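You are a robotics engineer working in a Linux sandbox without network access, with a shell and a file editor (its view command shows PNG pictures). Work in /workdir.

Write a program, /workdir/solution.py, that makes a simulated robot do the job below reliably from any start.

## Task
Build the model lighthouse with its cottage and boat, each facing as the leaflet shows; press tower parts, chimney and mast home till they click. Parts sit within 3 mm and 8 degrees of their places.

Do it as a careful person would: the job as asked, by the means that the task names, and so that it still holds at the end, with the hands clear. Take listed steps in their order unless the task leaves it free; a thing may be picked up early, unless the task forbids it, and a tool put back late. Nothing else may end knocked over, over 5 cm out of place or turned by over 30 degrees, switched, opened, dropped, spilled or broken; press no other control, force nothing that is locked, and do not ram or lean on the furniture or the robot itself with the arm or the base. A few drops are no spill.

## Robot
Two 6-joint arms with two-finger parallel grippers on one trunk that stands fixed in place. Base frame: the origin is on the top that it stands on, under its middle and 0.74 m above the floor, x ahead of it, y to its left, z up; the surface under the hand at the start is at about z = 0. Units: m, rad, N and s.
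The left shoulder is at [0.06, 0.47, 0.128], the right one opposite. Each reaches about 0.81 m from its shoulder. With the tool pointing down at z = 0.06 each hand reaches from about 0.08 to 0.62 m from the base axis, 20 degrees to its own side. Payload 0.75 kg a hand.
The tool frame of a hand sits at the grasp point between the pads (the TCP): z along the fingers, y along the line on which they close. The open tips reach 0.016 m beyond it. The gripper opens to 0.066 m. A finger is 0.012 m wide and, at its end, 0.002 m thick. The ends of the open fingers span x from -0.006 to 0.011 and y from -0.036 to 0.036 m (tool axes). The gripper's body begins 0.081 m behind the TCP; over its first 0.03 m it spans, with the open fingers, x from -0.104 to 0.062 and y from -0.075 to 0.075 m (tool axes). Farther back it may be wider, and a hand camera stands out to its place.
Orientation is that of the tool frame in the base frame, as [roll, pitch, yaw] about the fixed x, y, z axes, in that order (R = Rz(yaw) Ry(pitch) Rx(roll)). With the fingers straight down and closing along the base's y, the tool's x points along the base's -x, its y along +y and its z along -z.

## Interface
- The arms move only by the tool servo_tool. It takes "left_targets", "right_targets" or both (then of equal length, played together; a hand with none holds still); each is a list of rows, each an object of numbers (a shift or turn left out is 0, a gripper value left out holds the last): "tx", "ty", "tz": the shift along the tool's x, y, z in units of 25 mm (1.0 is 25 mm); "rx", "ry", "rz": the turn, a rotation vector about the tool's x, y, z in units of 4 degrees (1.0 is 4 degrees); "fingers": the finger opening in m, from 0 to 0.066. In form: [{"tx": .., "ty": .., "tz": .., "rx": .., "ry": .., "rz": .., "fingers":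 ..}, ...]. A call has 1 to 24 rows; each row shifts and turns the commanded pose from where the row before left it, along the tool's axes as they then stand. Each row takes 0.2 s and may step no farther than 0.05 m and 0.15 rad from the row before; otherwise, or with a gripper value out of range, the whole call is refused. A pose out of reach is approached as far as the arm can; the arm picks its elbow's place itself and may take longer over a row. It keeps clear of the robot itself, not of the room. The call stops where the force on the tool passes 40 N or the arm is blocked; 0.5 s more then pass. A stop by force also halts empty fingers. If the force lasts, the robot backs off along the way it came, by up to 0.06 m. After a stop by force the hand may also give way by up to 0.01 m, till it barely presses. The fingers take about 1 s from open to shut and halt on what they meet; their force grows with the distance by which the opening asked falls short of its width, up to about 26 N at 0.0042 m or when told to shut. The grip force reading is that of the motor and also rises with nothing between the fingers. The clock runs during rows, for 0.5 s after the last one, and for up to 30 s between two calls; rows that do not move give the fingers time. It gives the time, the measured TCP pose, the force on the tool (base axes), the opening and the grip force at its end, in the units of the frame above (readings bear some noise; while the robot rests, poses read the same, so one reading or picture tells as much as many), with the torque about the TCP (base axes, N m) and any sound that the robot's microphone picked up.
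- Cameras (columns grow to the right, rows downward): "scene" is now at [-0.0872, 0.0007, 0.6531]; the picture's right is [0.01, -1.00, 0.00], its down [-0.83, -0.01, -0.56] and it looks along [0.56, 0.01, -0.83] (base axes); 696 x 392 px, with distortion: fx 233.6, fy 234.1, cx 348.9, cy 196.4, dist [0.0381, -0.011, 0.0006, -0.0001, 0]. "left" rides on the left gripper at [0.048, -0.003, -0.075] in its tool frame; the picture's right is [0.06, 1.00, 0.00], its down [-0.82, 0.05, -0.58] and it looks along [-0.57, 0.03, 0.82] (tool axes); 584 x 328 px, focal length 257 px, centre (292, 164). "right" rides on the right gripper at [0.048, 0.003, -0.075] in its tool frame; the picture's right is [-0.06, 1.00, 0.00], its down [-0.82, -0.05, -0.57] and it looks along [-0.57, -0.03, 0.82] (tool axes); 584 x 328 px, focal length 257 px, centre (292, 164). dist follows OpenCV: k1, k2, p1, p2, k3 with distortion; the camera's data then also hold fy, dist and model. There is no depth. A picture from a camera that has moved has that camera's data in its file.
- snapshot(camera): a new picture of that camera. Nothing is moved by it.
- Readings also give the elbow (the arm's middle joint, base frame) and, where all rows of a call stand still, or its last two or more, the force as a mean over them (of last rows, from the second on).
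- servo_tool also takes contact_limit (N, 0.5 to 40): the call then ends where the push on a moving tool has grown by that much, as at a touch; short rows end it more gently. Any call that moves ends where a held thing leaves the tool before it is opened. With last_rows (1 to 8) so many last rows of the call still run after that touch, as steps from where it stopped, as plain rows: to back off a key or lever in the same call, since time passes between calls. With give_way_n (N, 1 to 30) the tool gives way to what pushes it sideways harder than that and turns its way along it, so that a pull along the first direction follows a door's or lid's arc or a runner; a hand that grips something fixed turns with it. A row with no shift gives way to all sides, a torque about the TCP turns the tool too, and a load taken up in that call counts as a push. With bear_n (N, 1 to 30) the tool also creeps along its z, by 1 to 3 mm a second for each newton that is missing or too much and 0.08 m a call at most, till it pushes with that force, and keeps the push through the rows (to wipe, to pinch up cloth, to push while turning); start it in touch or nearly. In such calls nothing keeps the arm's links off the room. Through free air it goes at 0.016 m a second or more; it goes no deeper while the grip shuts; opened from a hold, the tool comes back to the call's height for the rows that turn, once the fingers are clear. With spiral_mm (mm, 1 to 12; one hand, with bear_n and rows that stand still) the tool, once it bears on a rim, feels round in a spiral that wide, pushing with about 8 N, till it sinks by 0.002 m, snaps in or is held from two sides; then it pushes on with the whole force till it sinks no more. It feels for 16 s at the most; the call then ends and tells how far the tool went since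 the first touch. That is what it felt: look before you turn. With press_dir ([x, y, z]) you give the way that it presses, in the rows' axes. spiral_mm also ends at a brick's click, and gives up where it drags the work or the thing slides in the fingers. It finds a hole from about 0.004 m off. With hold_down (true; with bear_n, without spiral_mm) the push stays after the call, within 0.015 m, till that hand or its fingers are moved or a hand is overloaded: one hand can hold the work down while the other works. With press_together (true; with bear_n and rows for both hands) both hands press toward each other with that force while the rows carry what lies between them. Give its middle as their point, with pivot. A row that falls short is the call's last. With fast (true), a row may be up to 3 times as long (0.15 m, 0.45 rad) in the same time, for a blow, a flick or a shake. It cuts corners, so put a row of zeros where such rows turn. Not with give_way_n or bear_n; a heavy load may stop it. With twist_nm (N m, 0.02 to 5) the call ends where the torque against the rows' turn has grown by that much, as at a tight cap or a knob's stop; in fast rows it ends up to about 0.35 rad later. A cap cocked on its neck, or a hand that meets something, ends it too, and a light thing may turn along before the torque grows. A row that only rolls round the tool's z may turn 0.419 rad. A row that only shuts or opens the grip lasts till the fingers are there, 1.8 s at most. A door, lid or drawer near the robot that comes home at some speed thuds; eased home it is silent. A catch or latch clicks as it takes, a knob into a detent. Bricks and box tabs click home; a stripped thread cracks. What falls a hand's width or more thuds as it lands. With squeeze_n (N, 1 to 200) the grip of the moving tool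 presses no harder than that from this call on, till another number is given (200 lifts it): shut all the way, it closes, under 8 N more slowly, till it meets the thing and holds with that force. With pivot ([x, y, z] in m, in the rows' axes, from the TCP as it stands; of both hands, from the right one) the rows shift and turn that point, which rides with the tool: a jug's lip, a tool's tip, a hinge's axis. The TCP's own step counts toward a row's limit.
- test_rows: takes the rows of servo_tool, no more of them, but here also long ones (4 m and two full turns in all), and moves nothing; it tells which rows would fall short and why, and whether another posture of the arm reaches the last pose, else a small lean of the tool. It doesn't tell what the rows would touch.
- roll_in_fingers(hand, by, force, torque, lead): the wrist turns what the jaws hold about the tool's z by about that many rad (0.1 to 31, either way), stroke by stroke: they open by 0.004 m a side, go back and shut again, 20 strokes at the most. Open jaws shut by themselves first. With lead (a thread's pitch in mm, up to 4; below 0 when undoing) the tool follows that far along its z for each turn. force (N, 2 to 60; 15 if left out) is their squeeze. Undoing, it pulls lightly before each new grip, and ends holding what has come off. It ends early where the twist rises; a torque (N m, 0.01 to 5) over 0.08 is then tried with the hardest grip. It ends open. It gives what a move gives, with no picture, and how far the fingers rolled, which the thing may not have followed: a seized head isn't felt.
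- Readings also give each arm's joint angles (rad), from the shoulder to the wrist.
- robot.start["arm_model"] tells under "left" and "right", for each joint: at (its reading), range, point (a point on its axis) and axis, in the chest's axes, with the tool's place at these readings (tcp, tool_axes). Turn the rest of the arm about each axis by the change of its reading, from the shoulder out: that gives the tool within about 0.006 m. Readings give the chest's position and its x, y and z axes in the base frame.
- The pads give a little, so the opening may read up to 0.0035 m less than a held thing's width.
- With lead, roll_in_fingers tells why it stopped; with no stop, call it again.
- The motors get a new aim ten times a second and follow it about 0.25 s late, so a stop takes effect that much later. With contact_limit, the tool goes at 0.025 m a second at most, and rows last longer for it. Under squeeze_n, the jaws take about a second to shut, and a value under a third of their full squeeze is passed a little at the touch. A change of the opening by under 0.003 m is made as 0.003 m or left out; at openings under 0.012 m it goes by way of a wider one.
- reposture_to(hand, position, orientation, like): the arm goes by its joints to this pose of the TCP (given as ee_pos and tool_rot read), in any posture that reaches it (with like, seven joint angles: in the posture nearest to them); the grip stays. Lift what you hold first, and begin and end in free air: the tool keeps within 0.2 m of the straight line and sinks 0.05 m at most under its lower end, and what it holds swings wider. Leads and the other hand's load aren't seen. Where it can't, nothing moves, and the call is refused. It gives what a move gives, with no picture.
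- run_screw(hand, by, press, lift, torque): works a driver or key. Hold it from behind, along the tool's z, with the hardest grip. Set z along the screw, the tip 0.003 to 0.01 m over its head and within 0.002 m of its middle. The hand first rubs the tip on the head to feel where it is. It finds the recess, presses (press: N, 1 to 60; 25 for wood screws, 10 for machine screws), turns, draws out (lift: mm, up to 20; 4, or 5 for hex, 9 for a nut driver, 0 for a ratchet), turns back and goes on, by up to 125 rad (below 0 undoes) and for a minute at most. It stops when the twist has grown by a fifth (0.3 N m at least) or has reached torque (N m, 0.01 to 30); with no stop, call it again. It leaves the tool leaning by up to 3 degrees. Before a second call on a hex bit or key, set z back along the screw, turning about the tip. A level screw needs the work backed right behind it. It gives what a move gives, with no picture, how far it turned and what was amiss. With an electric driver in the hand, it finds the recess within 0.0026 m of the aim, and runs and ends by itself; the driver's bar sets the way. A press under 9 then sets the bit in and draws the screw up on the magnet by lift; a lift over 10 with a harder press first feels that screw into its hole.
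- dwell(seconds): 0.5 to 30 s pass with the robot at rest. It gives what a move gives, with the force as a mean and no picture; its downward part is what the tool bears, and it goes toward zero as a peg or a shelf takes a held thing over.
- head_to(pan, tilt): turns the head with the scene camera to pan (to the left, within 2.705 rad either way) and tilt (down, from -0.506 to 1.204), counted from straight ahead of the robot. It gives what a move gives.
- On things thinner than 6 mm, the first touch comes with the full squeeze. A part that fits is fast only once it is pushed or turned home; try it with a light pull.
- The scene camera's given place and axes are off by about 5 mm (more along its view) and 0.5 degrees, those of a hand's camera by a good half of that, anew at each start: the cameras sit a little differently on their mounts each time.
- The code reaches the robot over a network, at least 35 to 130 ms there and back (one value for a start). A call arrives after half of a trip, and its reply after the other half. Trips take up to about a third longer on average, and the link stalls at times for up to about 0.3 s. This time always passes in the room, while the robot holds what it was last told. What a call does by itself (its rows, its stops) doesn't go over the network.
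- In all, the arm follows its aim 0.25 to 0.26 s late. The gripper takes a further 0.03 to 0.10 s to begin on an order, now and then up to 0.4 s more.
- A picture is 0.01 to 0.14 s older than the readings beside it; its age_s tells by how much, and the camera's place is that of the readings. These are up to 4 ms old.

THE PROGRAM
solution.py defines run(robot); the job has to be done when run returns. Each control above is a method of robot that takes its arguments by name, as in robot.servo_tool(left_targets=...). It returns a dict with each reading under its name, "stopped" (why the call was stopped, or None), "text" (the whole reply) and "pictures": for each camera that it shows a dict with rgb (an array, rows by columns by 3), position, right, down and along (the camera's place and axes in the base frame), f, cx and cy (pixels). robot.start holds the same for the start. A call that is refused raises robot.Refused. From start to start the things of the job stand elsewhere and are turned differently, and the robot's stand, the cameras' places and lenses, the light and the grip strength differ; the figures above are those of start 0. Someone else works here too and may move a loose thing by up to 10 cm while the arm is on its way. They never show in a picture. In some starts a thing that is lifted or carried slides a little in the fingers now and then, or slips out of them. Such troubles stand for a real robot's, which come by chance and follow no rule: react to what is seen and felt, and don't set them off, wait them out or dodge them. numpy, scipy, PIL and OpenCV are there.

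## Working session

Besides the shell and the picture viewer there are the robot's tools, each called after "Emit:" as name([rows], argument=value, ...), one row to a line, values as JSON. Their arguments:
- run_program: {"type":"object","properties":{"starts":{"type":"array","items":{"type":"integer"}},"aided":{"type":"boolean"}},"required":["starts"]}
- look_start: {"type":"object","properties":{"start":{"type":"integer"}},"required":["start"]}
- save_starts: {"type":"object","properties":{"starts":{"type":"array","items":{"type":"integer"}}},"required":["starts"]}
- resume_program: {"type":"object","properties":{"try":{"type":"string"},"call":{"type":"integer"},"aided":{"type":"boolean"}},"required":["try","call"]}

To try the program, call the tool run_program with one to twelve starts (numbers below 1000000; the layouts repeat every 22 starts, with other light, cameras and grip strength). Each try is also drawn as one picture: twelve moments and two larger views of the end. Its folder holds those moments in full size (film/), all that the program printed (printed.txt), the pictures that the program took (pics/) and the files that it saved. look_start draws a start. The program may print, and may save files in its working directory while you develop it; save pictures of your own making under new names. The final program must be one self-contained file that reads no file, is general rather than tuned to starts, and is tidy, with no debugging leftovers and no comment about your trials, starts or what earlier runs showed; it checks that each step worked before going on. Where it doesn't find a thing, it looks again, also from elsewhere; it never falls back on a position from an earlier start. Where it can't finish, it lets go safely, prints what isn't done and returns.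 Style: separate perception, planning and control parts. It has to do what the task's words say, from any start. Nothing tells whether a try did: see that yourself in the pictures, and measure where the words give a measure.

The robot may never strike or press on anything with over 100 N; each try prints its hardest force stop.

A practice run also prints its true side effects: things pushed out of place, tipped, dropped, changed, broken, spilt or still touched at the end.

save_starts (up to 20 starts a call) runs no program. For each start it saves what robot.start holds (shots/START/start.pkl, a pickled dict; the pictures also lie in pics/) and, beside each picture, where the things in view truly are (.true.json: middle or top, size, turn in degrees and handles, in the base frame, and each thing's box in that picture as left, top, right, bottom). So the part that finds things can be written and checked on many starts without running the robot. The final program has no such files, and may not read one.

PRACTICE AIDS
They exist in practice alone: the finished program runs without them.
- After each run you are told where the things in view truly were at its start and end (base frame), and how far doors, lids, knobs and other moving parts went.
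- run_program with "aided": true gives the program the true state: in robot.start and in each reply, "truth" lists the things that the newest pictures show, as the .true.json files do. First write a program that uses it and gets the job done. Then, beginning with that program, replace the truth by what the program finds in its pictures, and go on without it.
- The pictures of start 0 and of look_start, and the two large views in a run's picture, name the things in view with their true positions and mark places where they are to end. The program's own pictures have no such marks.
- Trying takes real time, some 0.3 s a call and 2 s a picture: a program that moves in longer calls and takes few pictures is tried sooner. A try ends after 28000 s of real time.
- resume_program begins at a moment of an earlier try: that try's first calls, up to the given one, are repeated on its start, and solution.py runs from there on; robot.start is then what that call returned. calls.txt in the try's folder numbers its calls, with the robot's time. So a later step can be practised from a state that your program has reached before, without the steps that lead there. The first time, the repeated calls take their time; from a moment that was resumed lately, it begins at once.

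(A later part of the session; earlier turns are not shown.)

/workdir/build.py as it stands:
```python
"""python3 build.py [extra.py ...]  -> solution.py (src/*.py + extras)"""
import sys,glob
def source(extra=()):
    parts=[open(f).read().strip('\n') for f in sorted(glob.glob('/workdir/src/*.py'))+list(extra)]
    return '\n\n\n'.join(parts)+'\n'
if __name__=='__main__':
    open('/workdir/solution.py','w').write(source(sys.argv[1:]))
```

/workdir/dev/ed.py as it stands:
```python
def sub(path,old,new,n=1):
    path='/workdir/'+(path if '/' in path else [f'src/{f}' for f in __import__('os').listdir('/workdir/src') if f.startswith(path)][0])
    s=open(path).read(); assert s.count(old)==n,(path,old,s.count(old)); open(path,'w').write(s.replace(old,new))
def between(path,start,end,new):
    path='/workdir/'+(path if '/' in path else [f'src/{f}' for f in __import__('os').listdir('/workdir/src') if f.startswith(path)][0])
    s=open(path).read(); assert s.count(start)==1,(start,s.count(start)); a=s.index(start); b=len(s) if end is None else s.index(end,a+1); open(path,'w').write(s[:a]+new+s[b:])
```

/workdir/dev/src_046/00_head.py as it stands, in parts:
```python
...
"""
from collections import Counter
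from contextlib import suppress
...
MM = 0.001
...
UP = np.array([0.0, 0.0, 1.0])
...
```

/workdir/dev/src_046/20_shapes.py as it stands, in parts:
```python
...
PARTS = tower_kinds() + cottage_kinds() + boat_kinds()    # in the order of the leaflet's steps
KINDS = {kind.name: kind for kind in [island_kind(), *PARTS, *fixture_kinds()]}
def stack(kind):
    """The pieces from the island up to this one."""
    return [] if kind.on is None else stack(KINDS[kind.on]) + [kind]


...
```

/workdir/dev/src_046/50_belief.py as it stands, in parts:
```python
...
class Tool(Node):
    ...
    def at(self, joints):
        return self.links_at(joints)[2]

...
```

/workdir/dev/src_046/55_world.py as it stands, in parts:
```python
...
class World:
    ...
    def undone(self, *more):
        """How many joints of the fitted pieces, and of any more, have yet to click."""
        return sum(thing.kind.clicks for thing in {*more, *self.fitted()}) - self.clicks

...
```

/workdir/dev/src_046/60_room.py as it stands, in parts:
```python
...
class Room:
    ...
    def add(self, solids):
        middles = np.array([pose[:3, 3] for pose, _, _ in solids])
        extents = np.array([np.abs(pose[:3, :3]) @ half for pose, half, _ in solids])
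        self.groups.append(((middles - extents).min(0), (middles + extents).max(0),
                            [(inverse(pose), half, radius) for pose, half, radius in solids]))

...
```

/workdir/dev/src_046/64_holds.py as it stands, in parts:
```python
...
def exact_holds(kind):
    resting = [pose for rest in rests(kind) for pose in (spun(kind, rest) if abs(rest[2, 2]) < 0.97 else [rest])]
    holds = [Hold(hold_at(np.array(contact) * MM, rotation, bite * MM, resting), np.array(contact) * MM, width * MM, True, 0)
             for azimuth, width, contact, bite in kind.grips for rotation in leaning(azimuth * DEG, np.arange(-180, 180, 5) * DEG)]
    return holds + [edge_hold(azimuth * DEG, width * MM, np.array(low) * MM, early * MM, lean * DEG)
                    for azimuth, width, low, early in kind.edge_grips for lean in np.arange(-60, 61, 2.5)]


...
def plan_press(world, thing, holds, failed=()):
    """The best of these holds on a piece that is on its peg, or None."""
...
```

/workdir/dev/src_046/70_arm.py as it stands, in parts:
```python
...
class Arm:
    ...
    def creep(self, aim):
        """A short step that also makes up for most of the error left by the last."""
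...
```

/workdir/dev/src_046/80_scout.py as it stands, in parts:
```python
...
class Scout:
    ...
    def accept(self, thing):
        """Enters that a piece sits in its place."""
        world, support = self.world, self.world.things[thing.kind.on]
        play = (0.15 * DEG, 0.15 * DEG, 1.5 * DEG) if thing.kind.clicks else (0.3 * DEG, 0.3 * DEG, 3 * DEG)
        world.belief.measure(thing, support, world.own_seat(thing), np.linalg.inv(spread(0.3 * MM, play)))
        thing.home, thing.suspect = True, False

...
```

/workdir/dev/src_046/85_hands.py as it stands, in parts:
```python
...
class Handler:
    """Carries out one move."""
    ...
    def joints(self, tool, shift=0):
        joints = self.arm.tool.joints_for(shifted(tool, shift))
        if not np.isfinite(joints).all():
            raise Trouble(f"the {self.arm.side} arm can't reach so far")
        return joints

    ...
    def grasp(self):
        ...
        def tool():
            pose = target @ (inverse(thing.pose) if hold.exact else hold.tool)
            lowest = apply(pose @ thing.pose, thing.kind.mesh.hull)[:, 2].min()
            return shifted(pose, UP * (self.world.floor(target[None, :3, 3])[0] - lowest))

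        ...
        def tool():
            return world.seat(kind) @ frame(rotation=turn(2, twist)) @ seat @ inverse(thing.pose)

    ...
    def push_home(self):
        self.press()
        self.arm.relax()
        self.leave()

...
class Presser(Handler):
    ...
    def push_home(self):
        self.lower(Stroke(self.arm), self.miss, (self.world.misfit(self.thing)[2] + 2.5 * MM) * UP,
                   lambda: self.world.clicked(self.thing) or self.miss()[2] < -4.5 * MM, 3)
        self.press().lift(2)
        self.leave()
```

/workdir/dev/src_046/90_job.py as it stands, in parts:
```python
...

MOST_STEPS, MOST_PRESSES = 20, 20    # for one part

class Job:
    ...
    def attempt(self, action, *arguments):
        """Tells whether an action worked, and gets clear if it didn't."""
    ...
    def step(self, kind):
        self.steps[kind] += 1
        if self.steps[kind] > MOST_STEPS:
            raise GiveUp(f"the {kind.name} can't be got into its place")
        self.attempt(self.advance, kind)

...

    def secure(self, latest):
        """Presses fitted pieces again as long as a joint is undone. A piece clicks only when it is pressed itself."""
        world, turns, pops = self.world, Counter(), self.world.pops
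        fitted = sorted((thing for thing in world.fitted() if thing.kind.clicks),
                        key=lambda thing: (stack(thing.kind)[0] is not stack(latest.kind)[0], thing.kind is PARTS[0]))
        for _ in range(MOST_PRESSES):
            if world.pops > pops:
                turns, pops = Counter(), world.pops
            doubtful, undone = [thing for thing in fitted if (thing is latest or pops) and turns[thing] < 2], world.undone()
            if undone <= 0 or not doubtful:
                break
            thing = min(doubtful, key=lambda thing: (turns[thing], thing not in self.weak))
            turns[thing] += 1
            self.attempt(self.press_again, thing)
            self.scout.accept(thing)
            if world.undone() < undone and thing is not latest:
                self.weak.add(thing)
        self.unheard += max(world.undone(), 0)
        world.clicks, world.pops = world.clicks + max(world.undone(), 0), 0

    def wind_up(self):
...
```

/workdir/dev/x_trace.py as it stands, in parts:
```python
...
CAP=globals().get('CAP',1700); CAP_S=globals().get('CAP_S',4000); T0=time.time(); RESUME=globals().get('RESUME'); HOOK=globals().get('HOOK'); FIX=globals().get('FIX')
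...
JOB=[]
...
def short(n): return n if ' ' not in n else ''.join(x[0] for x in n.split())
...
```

```bash
cd /workdir && export OMP_NUM_THREADS=1 OPENBLAS_NUM_THREADS=1; python3 dev/sm.py 046_start143 | cut -c1-170; echo; python3 dev/sm.py 047 | cut -c1-170; cat runs/047*/printed.txt | tail -14
```

```text
# 046_start143
  2 survey_table  
  38 examine foot   0.68 m1222 True
  41 foot R15 > 15 x1 p21 
  98 inspect foot   True [-0.8 -0.6 1.5 | 0.2 -0.5 -0.1]
  105 press again foot  
  105 foot R20 top x1 p21  snap
  141 wrr R20 > 20 x1 p12  snap
  194 wwr R20 > 20 x1 p18  holde@205:.14! holde@210:.20! snap
  247 nrr R25 > 25 x1 p0  holde@254:.30 holde@258:.34
  294 inspect nrr   True [-0.3 -0.2 1.3 | 0.5 -0.5 0.0]
  301 press again nrr  
  301 nrr R30 top x1 p9  snap
  332 nwr R25 > 25 x1 p0  holde@336:.29 holde@339:.25 holde@343:.29 holde@348:.26
  379 inspect nwr   True [-0.4 -0.4 1.4 | 0.2 -0.7 -0.1]
  386 press again nwr  
  386 nwr R35 top x1 p12  snap
  419 gallery R30 > 30 x1 p0 
  466 inspect gallery   True [-0.3 0.1 1.1 | -0.3 -0.0 -0.1]
  472 press again gallery  
  472 gallery R39 top x1 p9  snap
  503 beacon R35 > 34 x1 p0  holde@507:.29 holde@510:.25! holde@514:.25 holde@519:.27
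  558 inspect beacon   True [-0.7 -0.3 0.8 | -1.7 -0.1 -0.0] [-0.7 -0.3 0.8 | -1.7 -0.1 -0.0]
  567 glass R35 > 35 x1 p0  pop,pop
  623 inspect glass   beaco@627:.03! True [0.4 0.3 1.5 | 0.4 -0.4 -0.1]
  630 press again glass  
  630 glass R35 x0 p15  snap
  660 inspect glass   beaco@664:.04! True [-0.0 -0.4 0.2 | -0.3 -0.5 -0.0] [-0.0 -0.4 0.2 | -0.3 -0.5 -0.0] owed 2
  667 press again wrr  
  667 wrr R-65 x0 p9  snap [0.0 0.0 -0.0 | -0.0 -0.0 -0.0] owed 1
  696 press again wwr  
  696 wwr R-65 x0 p24  [0.0 -0.0 -0.0 | -0.0 0.0 -0.0] owed 1
  732 press again nrr  
  732 nrr R-65 x0 p30  pop [0.0 -0.0 -0.0 | -0.0 0.0 0.0] owed 2
  769 press again wrr  
  769 wrr R-65 x0 p12  snap [-0.0 0.0 -0.0 | 0.0 -0.0 -0.0] owed 1
  800 press again wwr  
  800 wwr R-64 x0 p30  [0.0 0.0 -0.0 | -0.0 -0.0 0.0] owed 1
  838 press again nrr  
  838 nrr R-65 x0 p27  pop [0.0 -0.0 -0.0 | -0.0 -0.0 0.0] owed 2
  876 press again wrr  
  876 wrr R-64 x0 p12  snap [-0.0 -0.0 -0.0 | 0.0 0.0 -0.0] owed 1
  905 press again wwr  
  905 wwr R-64 x0 p21  [0.0 0.0 -0.0 | 0.0 0.0 0.0] owed 1
  940 press again nrr  
  940 nrr R-65 x0 p30  pop [0.0 0.0 -0.0 | -0.0 -0.0 -0.0] owed 2
  975 press again wrr  
  975 wrr R-64 x0 p9  snap [0.0 -0.0 -0.0 | 0.0 -0.0 -0.0] owed 1
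  1005 press again wwr  
  1005 wwr R-64 x0 p30  [0.0 0.0 -0.0 | -0.0 0.0 -0.0] owed 1
  1040 press again nrr  
  1040 nrr L-65 x0 p27  [T1076 the left arm is held back] [0.0 0.0 -0.0 | 0.0 0.0 -0.0] owed 1
  1083 press again nwr  
  1083 nwr R-74 x0 p30  pop [0.0 0.0 -0.0 | 0.0 -0.0 0.0] owed 2
  1124 press again wrr  
  1124 wrr R-65 x0 p12  snap [0.0 0.0 -0.0 | 0.0 -0.0 -0.0] owed 1
  1155 press again wwr  
  1155 wwr R-64 x0 p30  [0.0 0.0 -0.0 | 0.0 -0.0 -0.0] owed 1
  1192 press again nrr  
  1192 nrr L-65 x0 p27  pop [T1226 the left arm is held back] [0.0 0.0 -0.0 | 0.0 -0.0 0.0] owed 2
  1233 press again wrr  
  1233 wrr R-65 x0 p9  snap [0.0 0.0 -0.0 | -0.0 0.0 -0.0] owed 1
  1267 press again wwr  
  1267 wwr R-64 x0 p30  [-0.0 0.0 -0.0 | -0.0 0.0 -0.0] owed 1
  1303 press again nrr  
  1303 nrr L-65 x0 p27  pop [0.0 0.0 -0.0 | -0.0 0.0 -0.0] owed 2
  1345 press again wrr  
  1345 wrr R-65 x0 p9  snap [0.0 0.0 -0.0 | -0.0 0.0 0.0] owed 1
  1377 dome R35 > 35 x1 p0 
  1424 inspect dome   True [0.3 -0.7 1.3 | -1.1 -0.2 -0.4]
  1431 press again dome  
  1431 dome R39 x0 p9  snap
  1461 examine cottage   0.77 m780 0.78 m3100 True
  1471 cottage L25 > 25 x1 p9 
  1526 inspect cottage   True [-0.6 0.4 -0.2 | -0.1 -0.3 0.0] [-0.6 0.4 -0.2 | -0.1 -0.3 0.0]
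  1533 examine roof   0.73 m4900 True
  1536 roof L30 > 30 x1 p9 
  1590 inspect roof   cotta@1594:.36 True [-0.4 0.3 0.2 | 0.0 0.7 -0.7] [-0.4 0.3 0.2 | 0.0 0.7 -0.7]
  1597 examine chimney   0.79 0.79 True
  1604 chimney L-30 > 60 x1 p9  snap
  1660 examine boat   0.75 m3846 True
  1664 boat L45 > 45 x1 p9 
  1713 inspect boat   True [0.6 0.6 -0.0 | -0.2 -0.8 -0.4] [0.6 0.6 -0.0 | -0.2 -0.8 -0.4]
  1720 wheelhouse L50 > 50 x1 p9  boat@1755:.35
  1769 inspect wheelhouse   True [-0.5 0.7 0.5 | -0.1 -0.1 -0.7] [-0.5 0.7 0.5 | -0.1 -0.1 -0.7]
  1779 mast L30 > 30 x1 p15  snap
  1835 review  

# 047_start143
  660 inspect glass   beaco@664:.05! True [-0.1 -0.3 0.3 | -0.4 -0.3 -0.0] [-0.1 -0.3 0.3 | -0.4 -0.3 -0.0] owed 2
  667 glass R40 top x1 p36  [0.0 0.0 -0.0 | 0.0 0.0 -0.0] owed 2
  707 glass R40 x0 p30  [0.0 0.0 -0.0 | 0.0 0.0 0.0] owed 2
  744 gallery R35 x0 p30  [0.0 0.0 -0.0 | -0.0 -0.0 -0.0] owed 2
  779 foot R-55 x0 p30  [0.0 0.0 -0.0 | -0.0 0.0 0.0] owed 2
  816 wwr R-65 x0 p12  snap [0.0 0.0 -0.0 | -0.0 0.0 -0.0] owed 1
  847 wrr R-65 x0 p30  [0.0 -0.0 -0.0 | 0.0 -0.0 0.0] owed 1
  884 wwr R-64 x0 p30  [0.0 0.0 -0.0 | 0.0 0.0 -0.0] owed 1
  921 foot R-54 x0 p30  [0.0 0.0 -0.0 | -0.0 -0.0 0.0] owed 1
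glass Presser 2 -> 2
glass Handler 2 -> 2
gallery Handler 2 -> 2
foot Handler 2 -> 2
wide white ring Handler 2 -> 1
wide red ring Handler 1 -> 1
wide white ring Handler 1 -> 1
foot Handler 1 -> 1
Not done: dome, cottage, roof, chimney, boat, wheelhouse, mast.
calls 959 real 514
```

```bash
cd /workdir && grep -h -i -B0 "!! " runs/04[2-7]*/log.txt | sed 's/^ *!! *[0-9]* *//' | sort | uniq -c | sort -rn | head -20; cat dev/x_trace.py | head -80
```

```text
    331 --
    272 snap
     38 pop
     10 snap, pop
      3 snap, snap
      2 stopped in row 8 (right hand): the held thing left the tool; the commanded pose is now the measured one 
      2 snap, pop, pop
      1 thud
      1 stopped in row 2 (right hand): the force on the tool passed its limit at 40 N (the readings are from after the stop); the commanded pose is now the me 
      1 stopped in row 14 (left hand): the held thing left the tool; the commanded pose is now the measured one 
      1 stopped in row 1 (right hand): the force on the tool passed its limit at 41 N (the readings are from after the stop); the commanded pose is now the me 
      1 pop, pop
# tracing wrapper round the real program: log.txt (details), short prints, overlay pictures v###.jpg, checkpoints ck####.pkl
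exec(open('/workdir/dev/aid.py').read())
import sys,pickle,time,traceback,os,io
LOG=open('log.txt','w',buffering=1)
def log(*a): print(*a,file=LOG)
CAP=globals().get('CAP',1700); CAP_S=globals().get('CAP_S',4000); T0=time.time(); RESUME=globals().get('RESUME'); HOOK=globals().get('HOOK'); FIX=globals().get('FIX')
class Spy:
    def __init__(s,robot):
        s.robot,s.start,s.Refused,s.truth,s.n,s.log=robot,robot.start,robot.Refused,{},0,[]; s.see(robot.start)
    def see(s,r):
        for t in r.get('truth') or []:
            if t['name'] in TRUE: s.truth[TRUE[t['name']]]=dict(t,n=s.n)
    def __getattr__(s,name):
        def call(**kw):
            if s.n>CAP or time.time()-T0>CAP_S: raise SystemError('dev cap')
            try: r=getattr(s.robot,name)(**kw)
            except s.Refused as e: log('REFUSED',s.n,name,e); s.log.append((name,kw,None)); raise
            s.n+=1; s.see(r); s.log.append((name,kw,{k:v for k,v in r.items() if k!='text'} if KEEP else None))
            if r.get('stopped') or r.get('heard'): log('  !!',s.n,(r.get('stopped') or '')[:150],r.get('heard',''))
            return r
        return call
KEEP=True; SPY=None
class Pk(pickle.Pickler):
    def persistent_id(s,o):
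        if isinstance(o,Kind): return 'kind:'+o.name
        if isinstance(o,Spy): return 'robot:'
        if isinstance(o,type) and globals().get(o.__name__) is o and o.__name__ not in('Counter','Rotation'): return 'class:'+o.__name__
class Upk(pickle.Unpickler):
    def persistent_load(s,p):
        a,b=p.split(':'); return KINDS[b] if a=='kind' else SPY if a=='robot' else globals()[b]
JOB=[]
def checkpoint(job):
    JOB[:]=[job]
    with open('ck%04d.pkl'%SPY.n,'wb') as f: Pk(f).dump(job)
def short(n): return n if ' ' not in n else ''.join(x[0] for x in n.split())
def wrap_method(cls,name,before=None,after=None):
    f=getattr(cls,name)
    def g(self,*a,**k):
        if before: before(self,*a,**k)
        r=f(self,*a,**k)
        if after: after(self,r,*a,**k)
        return r
    setattr(cls,name,g)
def true_rel(w,name):
    """error of the estimate, judged from the island"""
    T=SPY.truth
    if name not in T or T[name]['n']!=SPY.n or 'island' not in T: return ''
    k=KINDS[name]; P=inverse(w.things['island'].placed())@w.things[name].placed(); Q=inverse(true_pose(T['island']))
    e=apply(P,k.mesh.middle)-apply(Q,T[name]['centre'])
    if isinstance(w.things[name].parent,Tool) and k.on!='island' and k.on in T and T[k.on]['n']==SPY.n and w.things[k.on].home:
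        e=e-(apply(inverse(w.things['island'].placed()),w.things[k.on].middle())-apply(Q,T[k.on]['centre']))
    return ' err[%s]'%' '.join('%.1f'%v for v in true_pose(T['island'])[:3,:3]@e/MM)+(' yaw %.0f'%np.degrees(wrap(heading(P)-heading(Q)-T[name]['yaw']*DEG)))*(not k.round)+' tilt %d/%.0f'%(T[name]['tilt'],np.degrees(np.arccos(np.clip(P[2,2],-1,1))))
FOCUS=[None]
def after_look(s,shot,arm,things,shifted=()):
    w=s.world; f=FOCUS[0]
    log('  look',SPY.n,arm.side[0],' '.join('%s %.2f%s'%(short(k)[:5],v,'!'*(w.things[k] in shot.absent)) for k,v in shot.qualities.items()),true_rel(w,f.name) if f is not None and not f.lost else '')
    B=w.bodies(); cv2.imwrite('v%04d.jpg'%SPY.n,label(draw(shot.view,B,[i for i,t in enumerate(w.present()) if t.name in shot.qualities],s=1.5),'%d %s'%(SPY.n,f.name if f else '')),[1,88])
wrap_method(Scout,'look',after=after_look)
def state(arm,tag):
    r=arm.reply; s=arm.side; f=FOCUS[0]; w=arm.world; x=''
    if f is not None and f.parent is arm.tool and w.knows(f.kind.on):
        m=w.misfit(f); d=m[:3]/MM
        if norm(d)<60: x=' rel[%.1f %.1f %.1f] tilt %.1f'%(*d,norm(m[3:5])/DEG)
    h=JOB[0].handler if JOB else None
    if isinstance(h,Presser) and norm(h.miss())<.03: x=' rel[%.1f %.1f %.1f]'%tuple(h.miss()/MM)
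    log('   ',SPY.n,tag,'e[%.1f %.1f %.1f]'%tuple(arm.error()/MM),'lag',' '.join('%d'%v for v in (arm.commanded()-arm.tool.joints)*1e3),'F %.0f %.0f %.0f'%tuple(r[s+'_contact_force']),'op %.1f'%(r[s+'_opening']/MM),x)
wrap_method(Arm,'creep',after=lambda a,r,*x,**k:state(a,'creep' if k.get('upright',True) else 'lower'))
wrap_method(Arm,'command_to',after=lambda a,r,*x:state(a,'cmd') if sys._getframe(2).f_code.co_name not in('creep','send') else 0)
wrap_method(Arm,'grip',after=lambda a,r,*x:state(a,'grip'))
wrap_method(Arm,'travel',after=lambda a,r,*x:state(a,'travel'))
def begin(tag):
    def f(h,*a):
        FOCUS[0]=h.thing; m=h.move; T=(m.source if tag=='pick' else m.target)@m.hold.tool
        log('==',SPY.n,tag,h.thing.name,m.side,'top' if isinstance(h,Presser) else 'exact' if m.hold.exact else 'pinch','w%.0f'%(m.hold.width/MM),'lean %.0f'%np.degrees(np.arctan2(-T[2,0],-T[2,2])),'at',T[:3,3].round(3),'q',h.arm.tool.joints_for(T).round(2))
    return f
for nm in('grasp','fit','set_down'): wrap_method(Handler,nm,before=begin('pick' if nm=='grasp' else nm))
wrap_method(Handler,'back_off',before=lambda h:log('==',SPY.n,'back off'))
wrap_method(Handler,'press',after=lambda h,r,*a:log('  pressed',h.miss()/MM))
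wrap_method(World,'sits',after=lambda w,r,t,*a:0 if a else log('  sits',t.name,r,six(w.misfit(t))))
wrap_method(Scout,'accept',before=lambda s,t:log('  accept',six(s.world.misfit(t)),'owed',s.world.undone(t)))
```

```bash
cd /workdir && cat > dev/x9.py <<'EOF'
RESUME=('046_start143',660); CAP=1300; CAP_S=1800
def FIX(job):
    def show(tag):
        T=SPY.truth
        print(tag,SPY.n,' '.join('%s %.1f/%d'%(short(n)[:4],T[n]['centre'][2]*1e3,T[n]['tilt']) for n in ['island','foot','wide red ring','wide white ring','narrow red ring','narrow white ring','gallery','glass'] if n in T),'owed',job.world.undone())
    def go(name,H,holds):
        w=job.world; th=w.things[name]; m=plan_press(w,th,holds(th.kind)); c=w.undone()
        if m is None: print(name,'no plan'); return
        job.handler=H(job.scout,m); job.handler.grasp(); job.handler.push_home(); job.scout.accept(th); print(name,H.__name__,c,'->',w.undone())
    def pull(name):
        w=job.world; th=w.things[name]; m=plan_press(w,th,exact_holds(th.kind))
        h=job.handler=Handler(job.scout,m); h.grasp(); a=h.arm; start=a.tool.at(a.aim); show('gripped')
        for dz in (1,2,3,4,5,6,7,8):
            a.creep(h.joints(start,dz*MM*UP)); show('up%d F%s %s'%(dz,np.round(a.reply[a.side+'_contact_force']),a.reply.get('heard')))
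    def build():
        job.step(KINDS['glass']); show('start')
        job.attempt(go,'wide red ring',Handler,exact_holds)
        pull('gallery')
        raise SystemError('stop')
    job.build=build; job.wind_up=lambda:None
    globals()['checkpoint']=lambda j:JOB.__setitem__(slice(None),[j])
exec(open('/workdir/dev/x_trace.py').read())
EOF
python3 build.py dev/x9.py
```

```text
(no output)
```

Emit:
resume_program(try="046_start143", call=660, aided=true)

```text
start 143: the program ran to its end; ended at 982 s after 68 calls; force stops 0; side effects: lh gallery is still touched; picture: runs/048_start143/film.png
truly, at the start (base frame, m): model island middle [0.52, -0.017, 0.02], turned 87.0 degrees; model beacon middle [0.616, -0.304, 0.02], turned 86.0 degrees; model cottage middle [0.45, 0.183, 0.022], turned -86.0 degrees; cottage roof middle [0.461, 0.304, 0.023], turned -107.0 degrees; model fishing boat middle [0.651, 0.381, 0.018], turned 143.0 degrees; wheelhouse middle [0.666, 0.254, 0.014], turned -46.0 degrees; tower foot middle [0.426, -0.22, 0.028], turned 71.0 degrees; wide red tower ring middle [0.511, -0.381, 0.026], turned 86.0 degrees; wide white tower ring middle [0.616, -0.227, 0.026], turned 86.0 degrees; narrow red tower ring middle [0.511, -0.296, 0.026], turned 86.0 degrees; narrow white tower ring middle [0.611, -0.382, 0.026], turned 86.0 degrees; tower gallery middle [0.411, -0.374, 0.015], turned 86.0 degrees; lantern glass middle [0.416, -0.295, 0.023], turned 86.0 degrees; lantern dome middle [0.521, -0.216, 0.024], turned 86.0 degrees; model chimney middle [0.408, 0.109, 0.007], turned 80.0 degrees; model mast middle [0.64, 0.21, 0.036], turned 90.0 degrees
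truly, at the end (base frame, m): model island middle [0.518, -0.02, 0.023], turned 88.0 degrees; model cottage middle [0.45, 0.183, 0.022], turned -86.0 degrees; cottage roof middle [0.461, 0.304, 0.023], turned -107.0 degrees; model fishing boat middle [0.651, 0.381, 0.018], turned 143.0 degrees; wheelhouse middle [0.666, 0.254, 0.014], turned -46.0 degrees; tower foot middle [0.497, -0.084, 0.058], turned 88.0 degrees; wide red tower ring middle [0.498, -0.084, 0.094], turned 146.0 degrees; wide white tower ring middle [0.498, -0.083, 0.128], turned 119.0 degrees; narrow red tower ring middle [0.498, -0.083, 0.163], turned 145.0 degrees; narrow white tower ring middle [0.499, -0.082, 0.197], turned 114.0 degrees; tower gallery middle [0.499, -0.082, 0.22], turned 175.0 degrees; lantern glass middle [0.499, -0.081, 0.242], turned 52.0 degrees; lantern dome middle [0.521, -0.216, 0.024], turned 86.0 degrees; model chimney middle [0.408, 0.109, 0.007], turned 80.0 degrees; model mast middle [0.64, 0.21, 0.036], turned 90.0 degrees; first lighthouse tray middle [0.515, -0.301, 0.007], turned 86.0 degrees
start 667 isla 20.0/0 foot 54.0/0 wrr 90.0/0 wwr 124.0/0 nrr 158.0/0 nwr 192.0/0 gall 215.0/0 glas 238.0/0 owed 2
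wide red ring Handler 2 -> 1
gripped 720 isla 20.0/0 foot 54.0/0 wrr 90.0/0 wwr 124.0/0 nrr 158.0/0 nwr 192.0/0 gall 216.0/0 glas 238.0/0 owed 1
up1 F[-12. -10.  -1.] None 721 isla 20.0/0 foot 54.0/0 wrr 90.0/0 wwr 124.0/0 nrr 158.0/0 nwr 192.0/0 gall 216.0/0 glas 238.0/0 owed 1
up2 F[-12. -11.  -3.] None 722 isla 20.0/0 foot 54.0/0 wrr 90.0/0 wwr 124.0/0 nrr 158.0/0 nwr 192.0/0 gall 216.0/0 glas 238.0/0 owed 1
up3 F[-2. -2. -0.] None 723 isla 20.0/0 foot 54.0/0 wrr 90.0/0 wwr 124.0/0 nrr 158.0/0 nwr 192.0/0 gall 216.0/0 glas 238.0/0 owed 1
up4 F[-13. -11. -10.] None 724 isla 20.0/0 foot 55.0/0 wrr 91.0/0 wwr 125.0/0 nrr 159.0/0 nwr 193.0/0 gall 216.0/0 glas 238.0/0 owed 1
up5 F[-3. -4. -4.] None 725 isla 21.0/0 foot 55.0/0 wrr 91.0/0 wwr 125.0/0 nrr 159.0/0 nwr 193.0/0 gall 216.0/0 glas 239.0/0 owed 1
up6 F[ 0. -1. -8.] None 726 isla 22.0/1 foot 58.0/1 wrr 94.0/1 wwr 128.0/1 nrr 162.0/1 nwr 196.0/1 gall 219.0/1 glas 241.0/1 owed 1
up7 F[ -6.  -5. -15.] None 727 isla 22.0/1 foot 58.0/1 wrr 94.0/1 wwr 128.0/1 nrr 162.0/1 nwr 196.0/1 gall 219.0/1 glas 241.0/1 owed 1
up8 F[ -7.  -5. -16.] None 728 isla 23.0/1 foot 58.0/1 wrr 94.0/1 wwr 128.0/1 nrr 163.0/1 nwr 197.0/1 gall 220.0/1 glas 242.0/1 owed 1
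Traceback (most recent call last):
  File "<string>", line 116, in run
  File "solution.py", line 2922, in run
    job.build()
    ~~~~~~~~~^^
  File "solution.py", line 2947, in build
    raise SystemError('stop')
SystemError: stop

calls 728 real 123
```

```bash
cd /workdir && sed -i "s/^        job.attempt(go,'wide red ring',Handler,exact_holds)$//" dev/x9.py && python3 build.py dev/x9.py; sed -n '/== 567/,/== 630/p' runs/046_start143/log.txt | sed -n '30,90p' | cut -c1-170
```

```text
    599 creep e[1.3 0.7 3.4] lag 0 -11 6 -1 -11 -2 F 2 1 5 op 29.6  rel[-3.1 -2.6 52.6] tilt 0.6
    600 creep e[1.0 -0.4 -2.6] lag 0 -7 -9 3 -1 -3 F -9 -8 -6 op 29.6  rel[1.0 -0.5 38.4] tilt 0.2
  look 601 r glass 0.53 galle 0.67 beaco 0.78 
    602 creep e[1.8 0.4 -3.9] lag 0 -30 -6 6 -1 -4 F 16 13 7 op 29.6  rel[1.8 0.3 33.3] tilt 0.2
    603 creep e[1.0 -0.3 -3.8] lag 0 -32 -8 6 -2 -4 F 17 15 7 op 29.6  rel[0.9 -0.4 29.5] tilt 0.4
    604 creep e[0.6 0.7 -0.8] lag 1 -34 -3 2 -3 -1 F 17 15 8 op 29.6  rel[0.6 0.7 28.7] tilt 0.1
    605 creep e[-0.0 0.2 -0.2] lag 1 -33 -4 1 -4 0 F 15 16 7 op 29.6  rel[-0.0 0.2 25.3] tilt 0.1
    606 creep e[0.4 0.7 0.9] lag 2 -37 4 -1 -8 4 F 15 13 6 op 29.6  rel[0.4 0.7 22.6] tilt 0.1
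    607 creep e[-0.3 -0.0 -0.4] lag 2 -35 0 -4 -7 6 F 16 14 7 op 29.6  rel[-0.4 -0.0 17.4] tilt 0.1
    608 creep e[-0.7 -0.1 -0.5] lag 3 -32 -5 -7 -4 11 F 17 14 7 op 29.6  rel[-0.7 -0.1 13.5] tilt 0.1
  look 609 r glass 0.69 galle 0.75 
    610 lower0 e[0.7 -0.5 -2.2] lag 2 -2 -9 0 0 -1 F -2 -2 2 op 29.6  rel[-0.1 -0.7 11.6] tilt 0.3
    611 lower0 e[-0.2 0.7 -2.3] lag 1 -5 -11 0 2 0 F -3 -4 0 op 29.6  rel[-0.4 -0.1 9.3] tilt 0.5
    612 lower0 e[0.6 -0.0 -1.2] lag 2 -5 -8 -1 0 0 F -5 -6 -2 op 29.6  rel[0.2 -0.1 8.1] tilt 0.7
    613 lower0 e[0.1 0.1 0.0] lag 2 -1 -10 -1 3 0 F 1 3 5 op 29.6  rel[0.3 0.0 8.1] tilt 0.6
    614 lower3 e[-0.0 -0.0 -0.4] lag 2 0 -5 -1 -2 0 F -10 -11 -2 op 29.6  rel[0.2 -0.0 7.7] tilt 0.8
    615 lower6 e[0.4 0.6 -0.5] lag 2 6 -2 -1 3 0 F -7 -6 4 op 29.7  rel[0.7 0.6 7.2] tilt 0.7
  !! 616  pop, pop
    616 lower9 e[1.4 0.7 -5.7] lag 1 1 3 3 5 -1 F 4 4 12 op 29.5  rel[1.9 1.2 1.5] tilt 1.2
  look 617 r glass 0.59 
    618 grip e[1.1 0.6 -5.2] lag 1 2 3 2 4 0 F -5 -5 -4 op 40.4 
    619 creep e[-1.4 -0.4 -17.5] lag 0 -8 -17 2 2 -5 F -12 -11 -8 op 40.4 
    620 creep e[-1.5 0.3 -6.3] lag 1 -28 -16 -5 -1 0 F 4 4 -1 op 40.4 
    621 creep e[-1.4 -0.1 0.3] lag 1 -2 -24 -7 5 0 F -13 -11 -8 op 40.4 
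    622 creep e[-0.0 0.6 1.7] lag 1 -7 -10 -7 0 3 F -14 -12 -10 op 40.4 
== 623 inspect glass
    624 grip e[-0.1 -2.8 -0.8] lag 5 -30 -12 -6 -3 6 F -1 -1 -7 op 66.0 
    626 travel e[-0.5 -1.7 -2.0] lag 3 -32 -2 -7 0 9 F 11 16 7 op 66.0 
  look 627 r galle 0.63 nwr 0.68 beaco 0.03! nrr 0.90 
    629 travel e[-1.4 0.1 0.3] lag -2 -9 -8 3 -1 -5 F -11 -5 -4 op 66.0 
  look 630 r islan 0.92 galle 0.83 glass 0.77 nwr 0.91 nrr 0.94 
  examined True [0.4 0.3 1.5 | 0.4 -0.4 -0.1]
== 630 press again glass
```

Emit:
resume_program(try="046_start143", call=660, aided=true)

```text
start 143: the program ran to its end; ended at 931 s after 34 calls; force stops 0; side effects: lh gallery is still touched; picture: runs/049_start143/film.png
truly, at the start (base frame, m): model island middle [0.52, -0.017, 0.02], turned 87.0 degrees; model beacon middle [0.616, -0.304, 0.02], turned 86.0 degrees; model cottage middle [0.45, 0.183, 0.022], turned -86.0 degrees; cottage roof middle [0.461, 0.304, 0.023], turned -107.0 degrees; model fishing boat middle [0.651, 0.381, 0.018], turned 143.0 degrees; wheelhouse middle [0.666, 0.254, 0.014], turned -46.0 degrees; tower foot middle [0.426, -0.22, 0.028], turned 71.0 degrees; wide red tower ring middle [0.511, -0.381, 0.026], turned 86.0 degrees; wide white tower ring middle [0.616, -0.227, 0.026], turned 86.0 degrees; narrow red tower ring middle [0.511, -0.296, 0.026], turned 86.0 degrees; narrow white tower ring middle [0.611, -0.382, 0.026], turned 86.0 degrees; tower gallery middle [0.411, -0.374, 0.015], turned 86.0 degrees; lantern glass middle [0.416, -0.295, 0.023], turned 86.0 degrees; lantern dome middle [0.521, -0.216, 0.024], turned 86.0 degrees; model chimney middle [0.408, 0.109, 0.007], turned 80.0 degrees; model mast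 middle [0.64, 0.21, 0.036], turned 90.0 degrees
truly, at the end (base frame, m): model island middle [0.52, -0.017, 0.02], turned 87.0 degrees; model cottage middle [0.45, 0.183, 0.022], turned -86.0 degrees; cottage roof middle [0.461, 0.304, 0.023], turned -107.0 degrees; model fishing boat middle [0.651, 0.381, 0.018], turned 143.0 degrees; wheelhouse middle [0.666, 0.254, 0.014], turned -46.0 degrees; tower foot middle [0.499, -0.082, 0.054], turned 88.0 degrees; wide red tower ring middle [0.498, -0.082, 0.097], turned 146.0 degrees; wide white tower ring middle [0.498, -0.082, 0.131], turned 119.0 degrees; narrow red tower ring middle [0.498, -0.082, 0.166], turned 145.0 degrees; narrow white tower ring middle [0.499, -0.082, 0.2], turned 114.0 degrees; tower gallery middle [0.499, -0.082, 0.223], turned 174.0 degrees; lantern glass middle [0.499, -0.082, 0.245], turned 52.0 degrees; lantern dome middle [0.521, -0.216, 0.024], turned 86.0 degrees; model chimney middle [0.408, 0.109, 0.007], turned 80.0 degrees; model mast middle [0.64, 0.21, 0.036], turned 90.0 degrees; first lighthouse tray middle [0.515, -0.301, 0.007], turned 86.0 degrees
start 667 isla 20.0/0 foot 54.0/0 wrr 90.0/0 wwr 124.0/0 nrr 158.0/0 nwr 192.0/0 gall 215.0/0 glas 238.0/0 owed 2
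gripped 686 isla 20.0/0 foot 54.0/0 wrr 90.0/0 wwr 124.0/0 nrr 158.0/0 nwr 192.0/0 gall 215.0/0 glas 238.0/0 owed 2
up1 F[-7. -6. -0.] None 687 isla 20.0/0 foot 54.0/0 wrr 90.0/0 wwr 124.0/0 nrr 158.0/0 nwr 192.0/0 gall 216.0/0 glas 238.0/0 owed 2
up2 F[-11. -10.  -0.] None 688 isla 20.0/0 foot 54.0/0 wrr 90.0/0 wwr 124.0/0 nrr 158.0/0 nwr 192.0/0 gall 216.0/0 glas 238.0/0 owed 2
up3 F[-11. -10.  -2.] None 689 isla 20.0/0 foot 54.0/0 wrr 90.0/0 wwr 124.0/0 nrr 158.0/0 nwr 192.0/0 gall 216.0/0 glas 238.0/0 owed 2
up4 F[-12. -11.  -8.] None 690 isla 20.0/0 foot 54.0/0 wrr 94.0/0 wwr 128.0/0 nrr 162.0/0 nwr 196.0/0 gall 219.0/0 glas 241.0/0 owed 2
up5 F[-5. -6. -9.] None 691 isla 20.0/0 foot 54.0/0 wrr 98.0/0 wwr 132.0/0 nrr 166.0/0 nwr 200.0/0 gall 223.0/0 glas 246.0/0 owed 2
up6 F[12. 10.  6.] None 692 isla 20.0/0 foot 54.0/0 wrr 99.0/1 wwr 133.0/1 nrr 167.0/0 nwr 201.0/0 gall 224.0/0 glas 246.0/0 owed 2
up7 F[11. 10.  3.] None 693 isla 20.0/0 foot 54.0/0 wrr 99.0/1 wwr 133.0/1 nrr 167.0/1 nwr 201.0/0 gall 224.0/0 glas 246.0/0 owed 2
up8 F[ 6.  5. -2.] None 694 isla 20.0/0 foot 54.0/0 wrr 97.0/0 wwr 131.0/0 nrr 166.0/0 nwr 200.0/0 gall 223.0/0 glas 245.0/0 owed 2
Traceback (most recent call last):
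  File "<string>", line 116, in run
  File "solution.py", line 2922, in run
    job.build()
    ~~~~~~~~~^^
  File "solution.py", line 2947, in build
    raise SystemError('stop')
SystemError: stop

calls 694 real 48
```

```bash
cd /workdir && python3 dev/sm.py 042 046 | grep -v "143" | grep -E "^#|pop|owed|x0 p.*\[0?-?0.0" | cut -c1-110 | sed 's/\[-\?0.0 -\?0.0 -\?0.0 | -\?0.0 -\?0.0 -\?0.0\]//' | awk '/046_start144/{skip=0} !skip{print} /046_start142/{f=1}' | head -130
```

```text
# 042_start68
  335 nrr R25 top x1 p21  snap,pop snap
# 042_start69
  488 beacon R35 > 33 x1 p0  pop snap
# 042_start70
  319 nwr R40 > 39 x1 p0  beaco@332:.12 pop snap
  411 gallery R40 > 40 x2 p0  islan@425:.30 pop snap
  1459 mast L30 > 30 x1 p30  pop snap
  1575 inspect mast   True [0.4 -0.2 0.6 | 0.7 0.7 -0.1] [0.4 -0.2 0.6 | 0.7 0.7 -0.1] owed 1
  1586 mast R0 x0 p21   owed 1
  1625 wrr L-65 x0 p30   owed 1
  1668 wwr L-65 x0 p30   owed 1
  1706 nrr L-65 x0 p30   owed 1
  1743 nwr R-75 x0 p30   owed 1
  1783 gallery L40 x0 p24   owed 1
  1819 glass L-90 x0 p12  snap 
# 042_start71
# 042_start74
  355 nwr R45 > 45 x2 p0  pop
  464 inspect nwr   True [0.0 0.2 0.7 | -0.1 -0.6 0.0] [0.0 0.2 0.7 | -0.1 -0.6 0.0] owed 1
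  473 wrr R-65 x0 p18  snap 
  511 gallery R50 > 50 x2 p0  pop thud
  731 inspect gallery   True [0.2 0.1 0.1 | 0.1 -0.5 -0.0] [0.2 0.1 0.1 | 0.1 -0.5 -0.0] owed 1
  741 wrr R-65 x0 p6  snap 
  771 beacon R50 > 49 x1 p0  holde@779:.17! pop
  820 inspect beacon   True [0.7 0.5 0.9 | 0.9 -2.1 -0.0] [0.7 0.5 0.9 | 0.9 -2.1 -0.0] owed 1
  829 wrr R-65 x0 p18  snap 
  863 glass R55 > 54 x7 p0  pop
  1030 inspect glass   beaco@1034:.01! True [-0.4 -0.2 0.9 | 0.5 -0.2 0.1] [-0.4 -0.2 0.9 | 0.5 -0.2 0.1] owed
  1039 wrr R-65 x0 p21  snap 
  1074 dome R55 > 55 x1 p0  pop
  1159 inspect dome   True [0.4 -0.2 0.2 | -0.1 0.1 0.0] [0.4 -0.2 0.2 | -0.1 0.1 0.0] owed 1
  1168 wrr R-65 x0 p27  snap 
  1475 chimney L-30 > 60 x1 p27  snap pop
# 042_start75
  316 nwr R30 > 30 x2 p0  pop snap,snap
# 042_start79
  548 beacon R40 > 39 x2 p0  pop snap
# 042_start80
  494 gallery R40 top x1 p18  pop snap snap
# 042_start81
  377 nwr R40 top x1 p9  snap,pop,pop snap,snap
# 042_start84
  397 gallery R50 > 51 x2 p0  pop
  509 inspect gallery   True [-0.6 0.4 0.1 | 0.2 0.3 0.0] [-0.6 0.4 0.1 | 0.2 0.3 0.0] owed 1
  518 wrr R-65 x0 p15  snap 
  607 glass R55 > 53 x5 p0  pop
  760 inspect glass   beaco@764:.04! True [-0.6 -0.8 1.5 | -2.5 1.7 -0.2] [-0.6 -0.8 1.5 | -2.5 1.7 -0.2] owed
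  769 wrr R-65 x0 p15  snap 
  804 dome R55 > 55 x1 p0  pop snap
# 042_start86
  322 nrr R35 top x1 p18  snap,pop snap
  746 glass R45 x0 p9  snap pop snap
# 042_start87
  436 gallery R35 top x1 p21  snap,pop snap
# 046_start134
# 046_start136
  486 gallery L40 top x1 p18  pop snap snap
  645 glass L40 x0 p27  snap,pop snap,pop snap
# 046_start138
  382 nrr R40 top x1 p15  snap,pop snap
  651 glass R45 > 45 x2 p0  pop snap
# 046_start139
  770 cottage L25 > 22 x1 p9  pop
  824 inspect cottage   True [-0.4 0.3 -0.3 | 0.1 -0.0 0.1] [-0.4 0.3 -0.3 | 0.1 -0.0 0.1] owed 1
  835 wrr R-65 x0 p30   owed 1
  871 wwr R-65 x0 p9  snap 
# 046_start141
  503 gallery R40 top x1 p30  snap,pop
  543 inspect gallery   True [-0.0 0.3 0.5 | 0.6 -0.6 -0.1] [-0.0 0.3 0.5 | 0.6 -0.6 -0.1] owed 1
  552 wrr R-65 x0 p18  snap 
  797 dome R44 x0 p21  snap pop
  834 inspect dome   True [0.1 0.7 0.6 | 0.6 -0.7 0.1] [0.1 0.7 0.6 | 0.6 -0.7 0.1] owed 1
  843 wrr R-65 x0 p18  snap 
# 046_start142
  429 nwr R35 top x1 p21  snap,pop,pop snap,snap
  567 glass R35 > 35 x1 p0  pop,pop
  660 inspect glass   beaco@664:.04! True [-0.0 -0.4 0.2 | -0.3 -0.5 -0.0] [-0.0 -0.4 0.2 | -0.3 -0.5 -0.0] ow
  667 wrr R-65 x0 p9  snap  owed 1
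  696 wwr R-65 x0 p24   owed 1
  732 nrr R-65 x0 p30  pop  owed 2
  769 wrr R-65 x0 p12  snap  owed 1
  800 wwr R-64 x0 p30   owed 1
  838 nrr R-65 x0 p27  pop  owed 2
  876 wrr R-64 x0 p12  snap  owed 1
  905 wwr R-64 x0 p21   owed 1
  940 nrr R-65 x0 p30  pop  owed 2
  975 wrr R-64 x0 p9  snap  owed 1
  1005 wwr R-64 x0 p30   owed 1
  1040 nrr L-65 x0 p27  [T1076 the left arm is held back]  owed 1
  1083 nwr R-74 x0 p30  pop  owed 2
  1124 wrr R-65 x0 p12  snap  owed 1
  1155 wwr R-64 x0 p30   owed 1
  1192 nrr L-65 x0 p27  pop [T1226 the left arm is held back]  owed 2
  1233 wrr R-65 x0 p9  snap  owed 1
  1267 wwr R-64 x0 p30   owed 1
  1303 nrr L-65 x0 p27  pop  owed 2
  1345 wrr R-65 x0 p9  snap  owed 1
# 046_start144
  534 gallery R40 top x1 p21  pop snap snap
# 046_start147
  361 nwr R40 top x1 p24  nwr@372:.38 snap,pop snap,pop snap
# 046_start148
  601 glass R30 > 29 x12 p0  pop snap pop snap [T798 the glass doesn't go onto its peg]
# 046_start149
  417 gallery R40 > 40 x1 p0  glass@435:.24 pop
  507 inspect gallery   True [-0.1 -0.0 0.7 | 0.2 -0.8 0.0] [-0.1 -0.0 0.7 | 0.2 -0.8 0.0] owed 1
  516 wrr L-65 x0 p18  snap 
  618 glass R45 > 45 x6 p0  islan@628:.39 pop
  731 glass L40 x0 p30  snap pop snap pop
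  772 inspect glass   beaco@776:.00! True [-1.2 0.2 0.3 | -0.8 0.0 0.0] [-1.2 0.2 0.3 | -0.8 0.0 0.0] owed 2
  781 wrr L-65 x0 p15  snap  owed 1
  816 wwr L-65 x0 p9  snap 
  846 dome R45 > 45 x1 p0  pop
  933 inspect dome   True [0.8 0.2 0.7 | 0.7 -0.9 -0.0] [0.8 0.2 0.7 | 0.7 -0.9 -0.0] owed 1
  942 wrr L-65 x0 p15  snap 
  1618 mast L30 > 29 x1 p30  snap pop
# 046_start151
  378 nwr R35 top x1 p18  snap,pop snap
  551 glass R35 > 34 x5 p0  pop snap pop
  711 inspect glass   beaco@715:.07! True [-0.2 0.1 0.2 | 0.3 -0.1 0.0] [-0.2 0.1 0.2 | 0.3 -0.1 0.0] owed 1
  720 wrr R-65 x0 p30   owed 1
  758 wwr R-65 x0 p9  snap 
```

```bash
cd /workdir && cat > /tmp/e1.py <<'EOF'
from ed import *
between('90','    def secure(self, latest):','        self.unheard +=','''    def secure(self, latest):
        """Presses fitted pieces again as long as a joint is undone. One that pops meanwhile is shut before the round goes on."""
        world, rounds = self.world, defaultdict(Counter)    # how often each piece was pressed with so many joints undone
        fitted = sorted((thing for thing in world.fitted() if thing.kind.clicks),
                        key=lambda thing: (stack(thing.kind)[0] is not stack(latest.kind)[0], thing.kind is PARTS[0]))
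        for _ in range(MOST_PRESSES):
            undone, pops = world.undone(), world.pops
            turns = rounds[undone]
            doubtful = [thing for thing in fitted if (thing is latest or pops) and turns[thing] < 2]
            if undone <= 0 or not doubtful:
                break
            thing = min(doubtful, key=lambda thing: (turns[thing], thing not in self.weak))
            turns[thing] += 1
            self.attempt(self.press_again, thing)
            self.scout.accept(thing)
            if world.pops > pops:
                rounds[world.undone()].clear()
            if world.undone() < undone and thing is not latest:
                self.weak.add(thing)
''')
sub('90','MOST_STEPS, MOST_PRESSES = 20, 20','MOST_STEPS, MOST_PRESSES = 20, 30')
sub('00','from collections import Counter','from collections import Counter, defaultdict')
EOF
PYTHONPATH=dev python3 /tmp/e1.py; cat src/00_head.py; sed -n '/def secure/,/def wind_up/p' src/90_job.py; python3 dev/sm.py 046_start149 | tail -8 | cut -c1-150;  python3 dev/sm.py 046_start139 | grep -A3 "770 " | cut -c1-150; sed -n '/== 770/,/== 824/p' runs/046_start139/log.txt | grep -B8 -A3 "pop" | cut -c1-170
```

```text
"""Builds the model lighthouse, its cottage and its boat on the island.

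Geometry    frames, the shapes of the kit and the kinematics of the arms
Perception  finds things in pictures and keeps a joint estimate of things, arms and cameras
Planning    chooses grasps, regrasps, viewpoints and collision-free paths
Control     moves the soft arms accurately, picks, fits, presses and checks each part

Lengths are in metres and angles in radians, except in the shapes, which are drawn in millimetres.
"""
from collections import Counter, defaultdict
from contextlib import suppress
from dataclasses import dataclass, field, replace
from functools import lru_cache

import cv2
import numpy as np
from scipy.sparse.csgraph import dijkstra
from scipy.spatial import ConvexHull
from scipy.spatial.transform import Rotation

MM = 0.001
DEG = np.pi / 180
UP = np.array([0.0, 0.0, 1.0])


class Trouble(Exception):
    """A step did not work."""


class GiveUp(Exception):
    """The job can't be finished."""
    def secure(self, latest):
        """Presses fitted pieces again as long as a joint is undone. One that pops meanwhile is shut before the round goes on."""
        world, rounds = self.world, defaultdict(Counter)    # how often each piece was pressed with so many joints undone
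        fitted = sorted((thing for thing in world.fitted() if thing.kind.clicks),
                        key=lambda thing: (stack(thing.kind)[0] is not stack(latest.kind)[0], thing.kind is PARTS[0]))
        for _ in range(MOST_PRESSES):
            undone, pops = world.undone(), world.pops
            turns = rounds[undone]
            doubtful = [thing for thing in fitted if (thing is latest or pops) and turns[thing] < 2]
            if undone <= 0 or not doubtful:
                break
            thing = min(doubtful, key=lambda thing: (turns[thing], thing not in self.weak))
            turns[thing] += 1
            self.attempt(self.press_again, thing)
            self.scout.accept(thing)
            if world.pops > pops:
                rounds[world.undone()].clear()
            if world.undone() < undone and thing is not latest:
                self.weak.add(thing)
        self.unheard += max(world.undone(), 0)
        world.clicks, world.pops = world.clicks + max(world.undone(), 0), 0

    def wind_up(self):
  1546 examine wheelhouse   0.76 True
  1550 wheelhouse R25 > 25 x1 p9  boat@1569:.38 boat@1586:.28 boat@1589:.27
  1608 inspect wheelhouse   True [-0.4 -0.5 0.0 | -0.4 -0.1 0.2] [-0.4 -0.5 0.0 | -0.4 -0.1 0.2]
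  1618 mast L30 > 29 x1 p30  snap pop
  1678 inspect mast   True [-0.6 0.3 1.4 | 0.6 0.3 -0.0]
  1691 press again mast  
  1691 mast R-9 top x1 p15  snap
  1730 review  
  770 cottage L25 > 22 x1 p9  pop
  824 inspect cottage   True [-0.4 0.3 -0.3 | 0.1 -0.0 0.1] [-0.4 0.3 -0.3 | 0.1 -0.0 0.1] owed 1
  835 press again wrr  
  835 wrr R-65 x0 p30  [0.0 0.0 -0.0 | -0.0 -0.0 0.0] owed 1
    793 creep e[-0.3 0.3 -1.4] lag 2 -39 -12 -2 1 0 F 2 -0 -7 op 33.1 
  look 795 l cotta 0.74 
== 795 fit cottage left exact w34 lean 22 at [0.452 0.021 0.055] q [ 0.73  0.73  1.07  0.38  1.07 -0.77]
    797 travel e[-3.0 0.3 -1.4] lag 1 -7 -16 5 0 -5 F -12 11 -4 op 32.9  rel[-5.1 15.2 57.5] tilt 0.6
  look 798 l cotta 0.71 islan 0.89 wrr 0.98 wwr 0.78 
    799 creep e[-1.5 -1.2 0.7] lag 1 -4 -19 -2 7 2 F -14 12 -4 op 32.9  rel[-2.9 9.8 50.4] tilt 0.5
    800 creep e[-0.6 0.2 0.9] lag 2 -3 -20 -4 5 8 F -6 6 1 op 32.9  rel[-1.5 7.6 41.4] tilt 0.2
    801 creep e[-0.4 1.5 0.2] lag 3 0 -26 -1 6 6 F -9 8 -0 op 32.9  rel[-0.8 5.3 31.5] tilt 0.1
  !! 802  pop
    802 creep e[0.3 1.1 -0.6] lag 4 -2 -22 0 1 7 F -8 9 0 op 32.9  rel[0.3 1.1 21.4] tilt 0.2
  look 803 l cotta 0.74 islan 0.91 foot 0.98 wrr 0.96 wwr 0.77 
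    804 creep e[2.1 -1.5 3.9] lag 3 -27 -2 1 -6 2 F 12 -10 2 op 32.9  rel[2.2 -1.6 21.9] tilt 0.3
```

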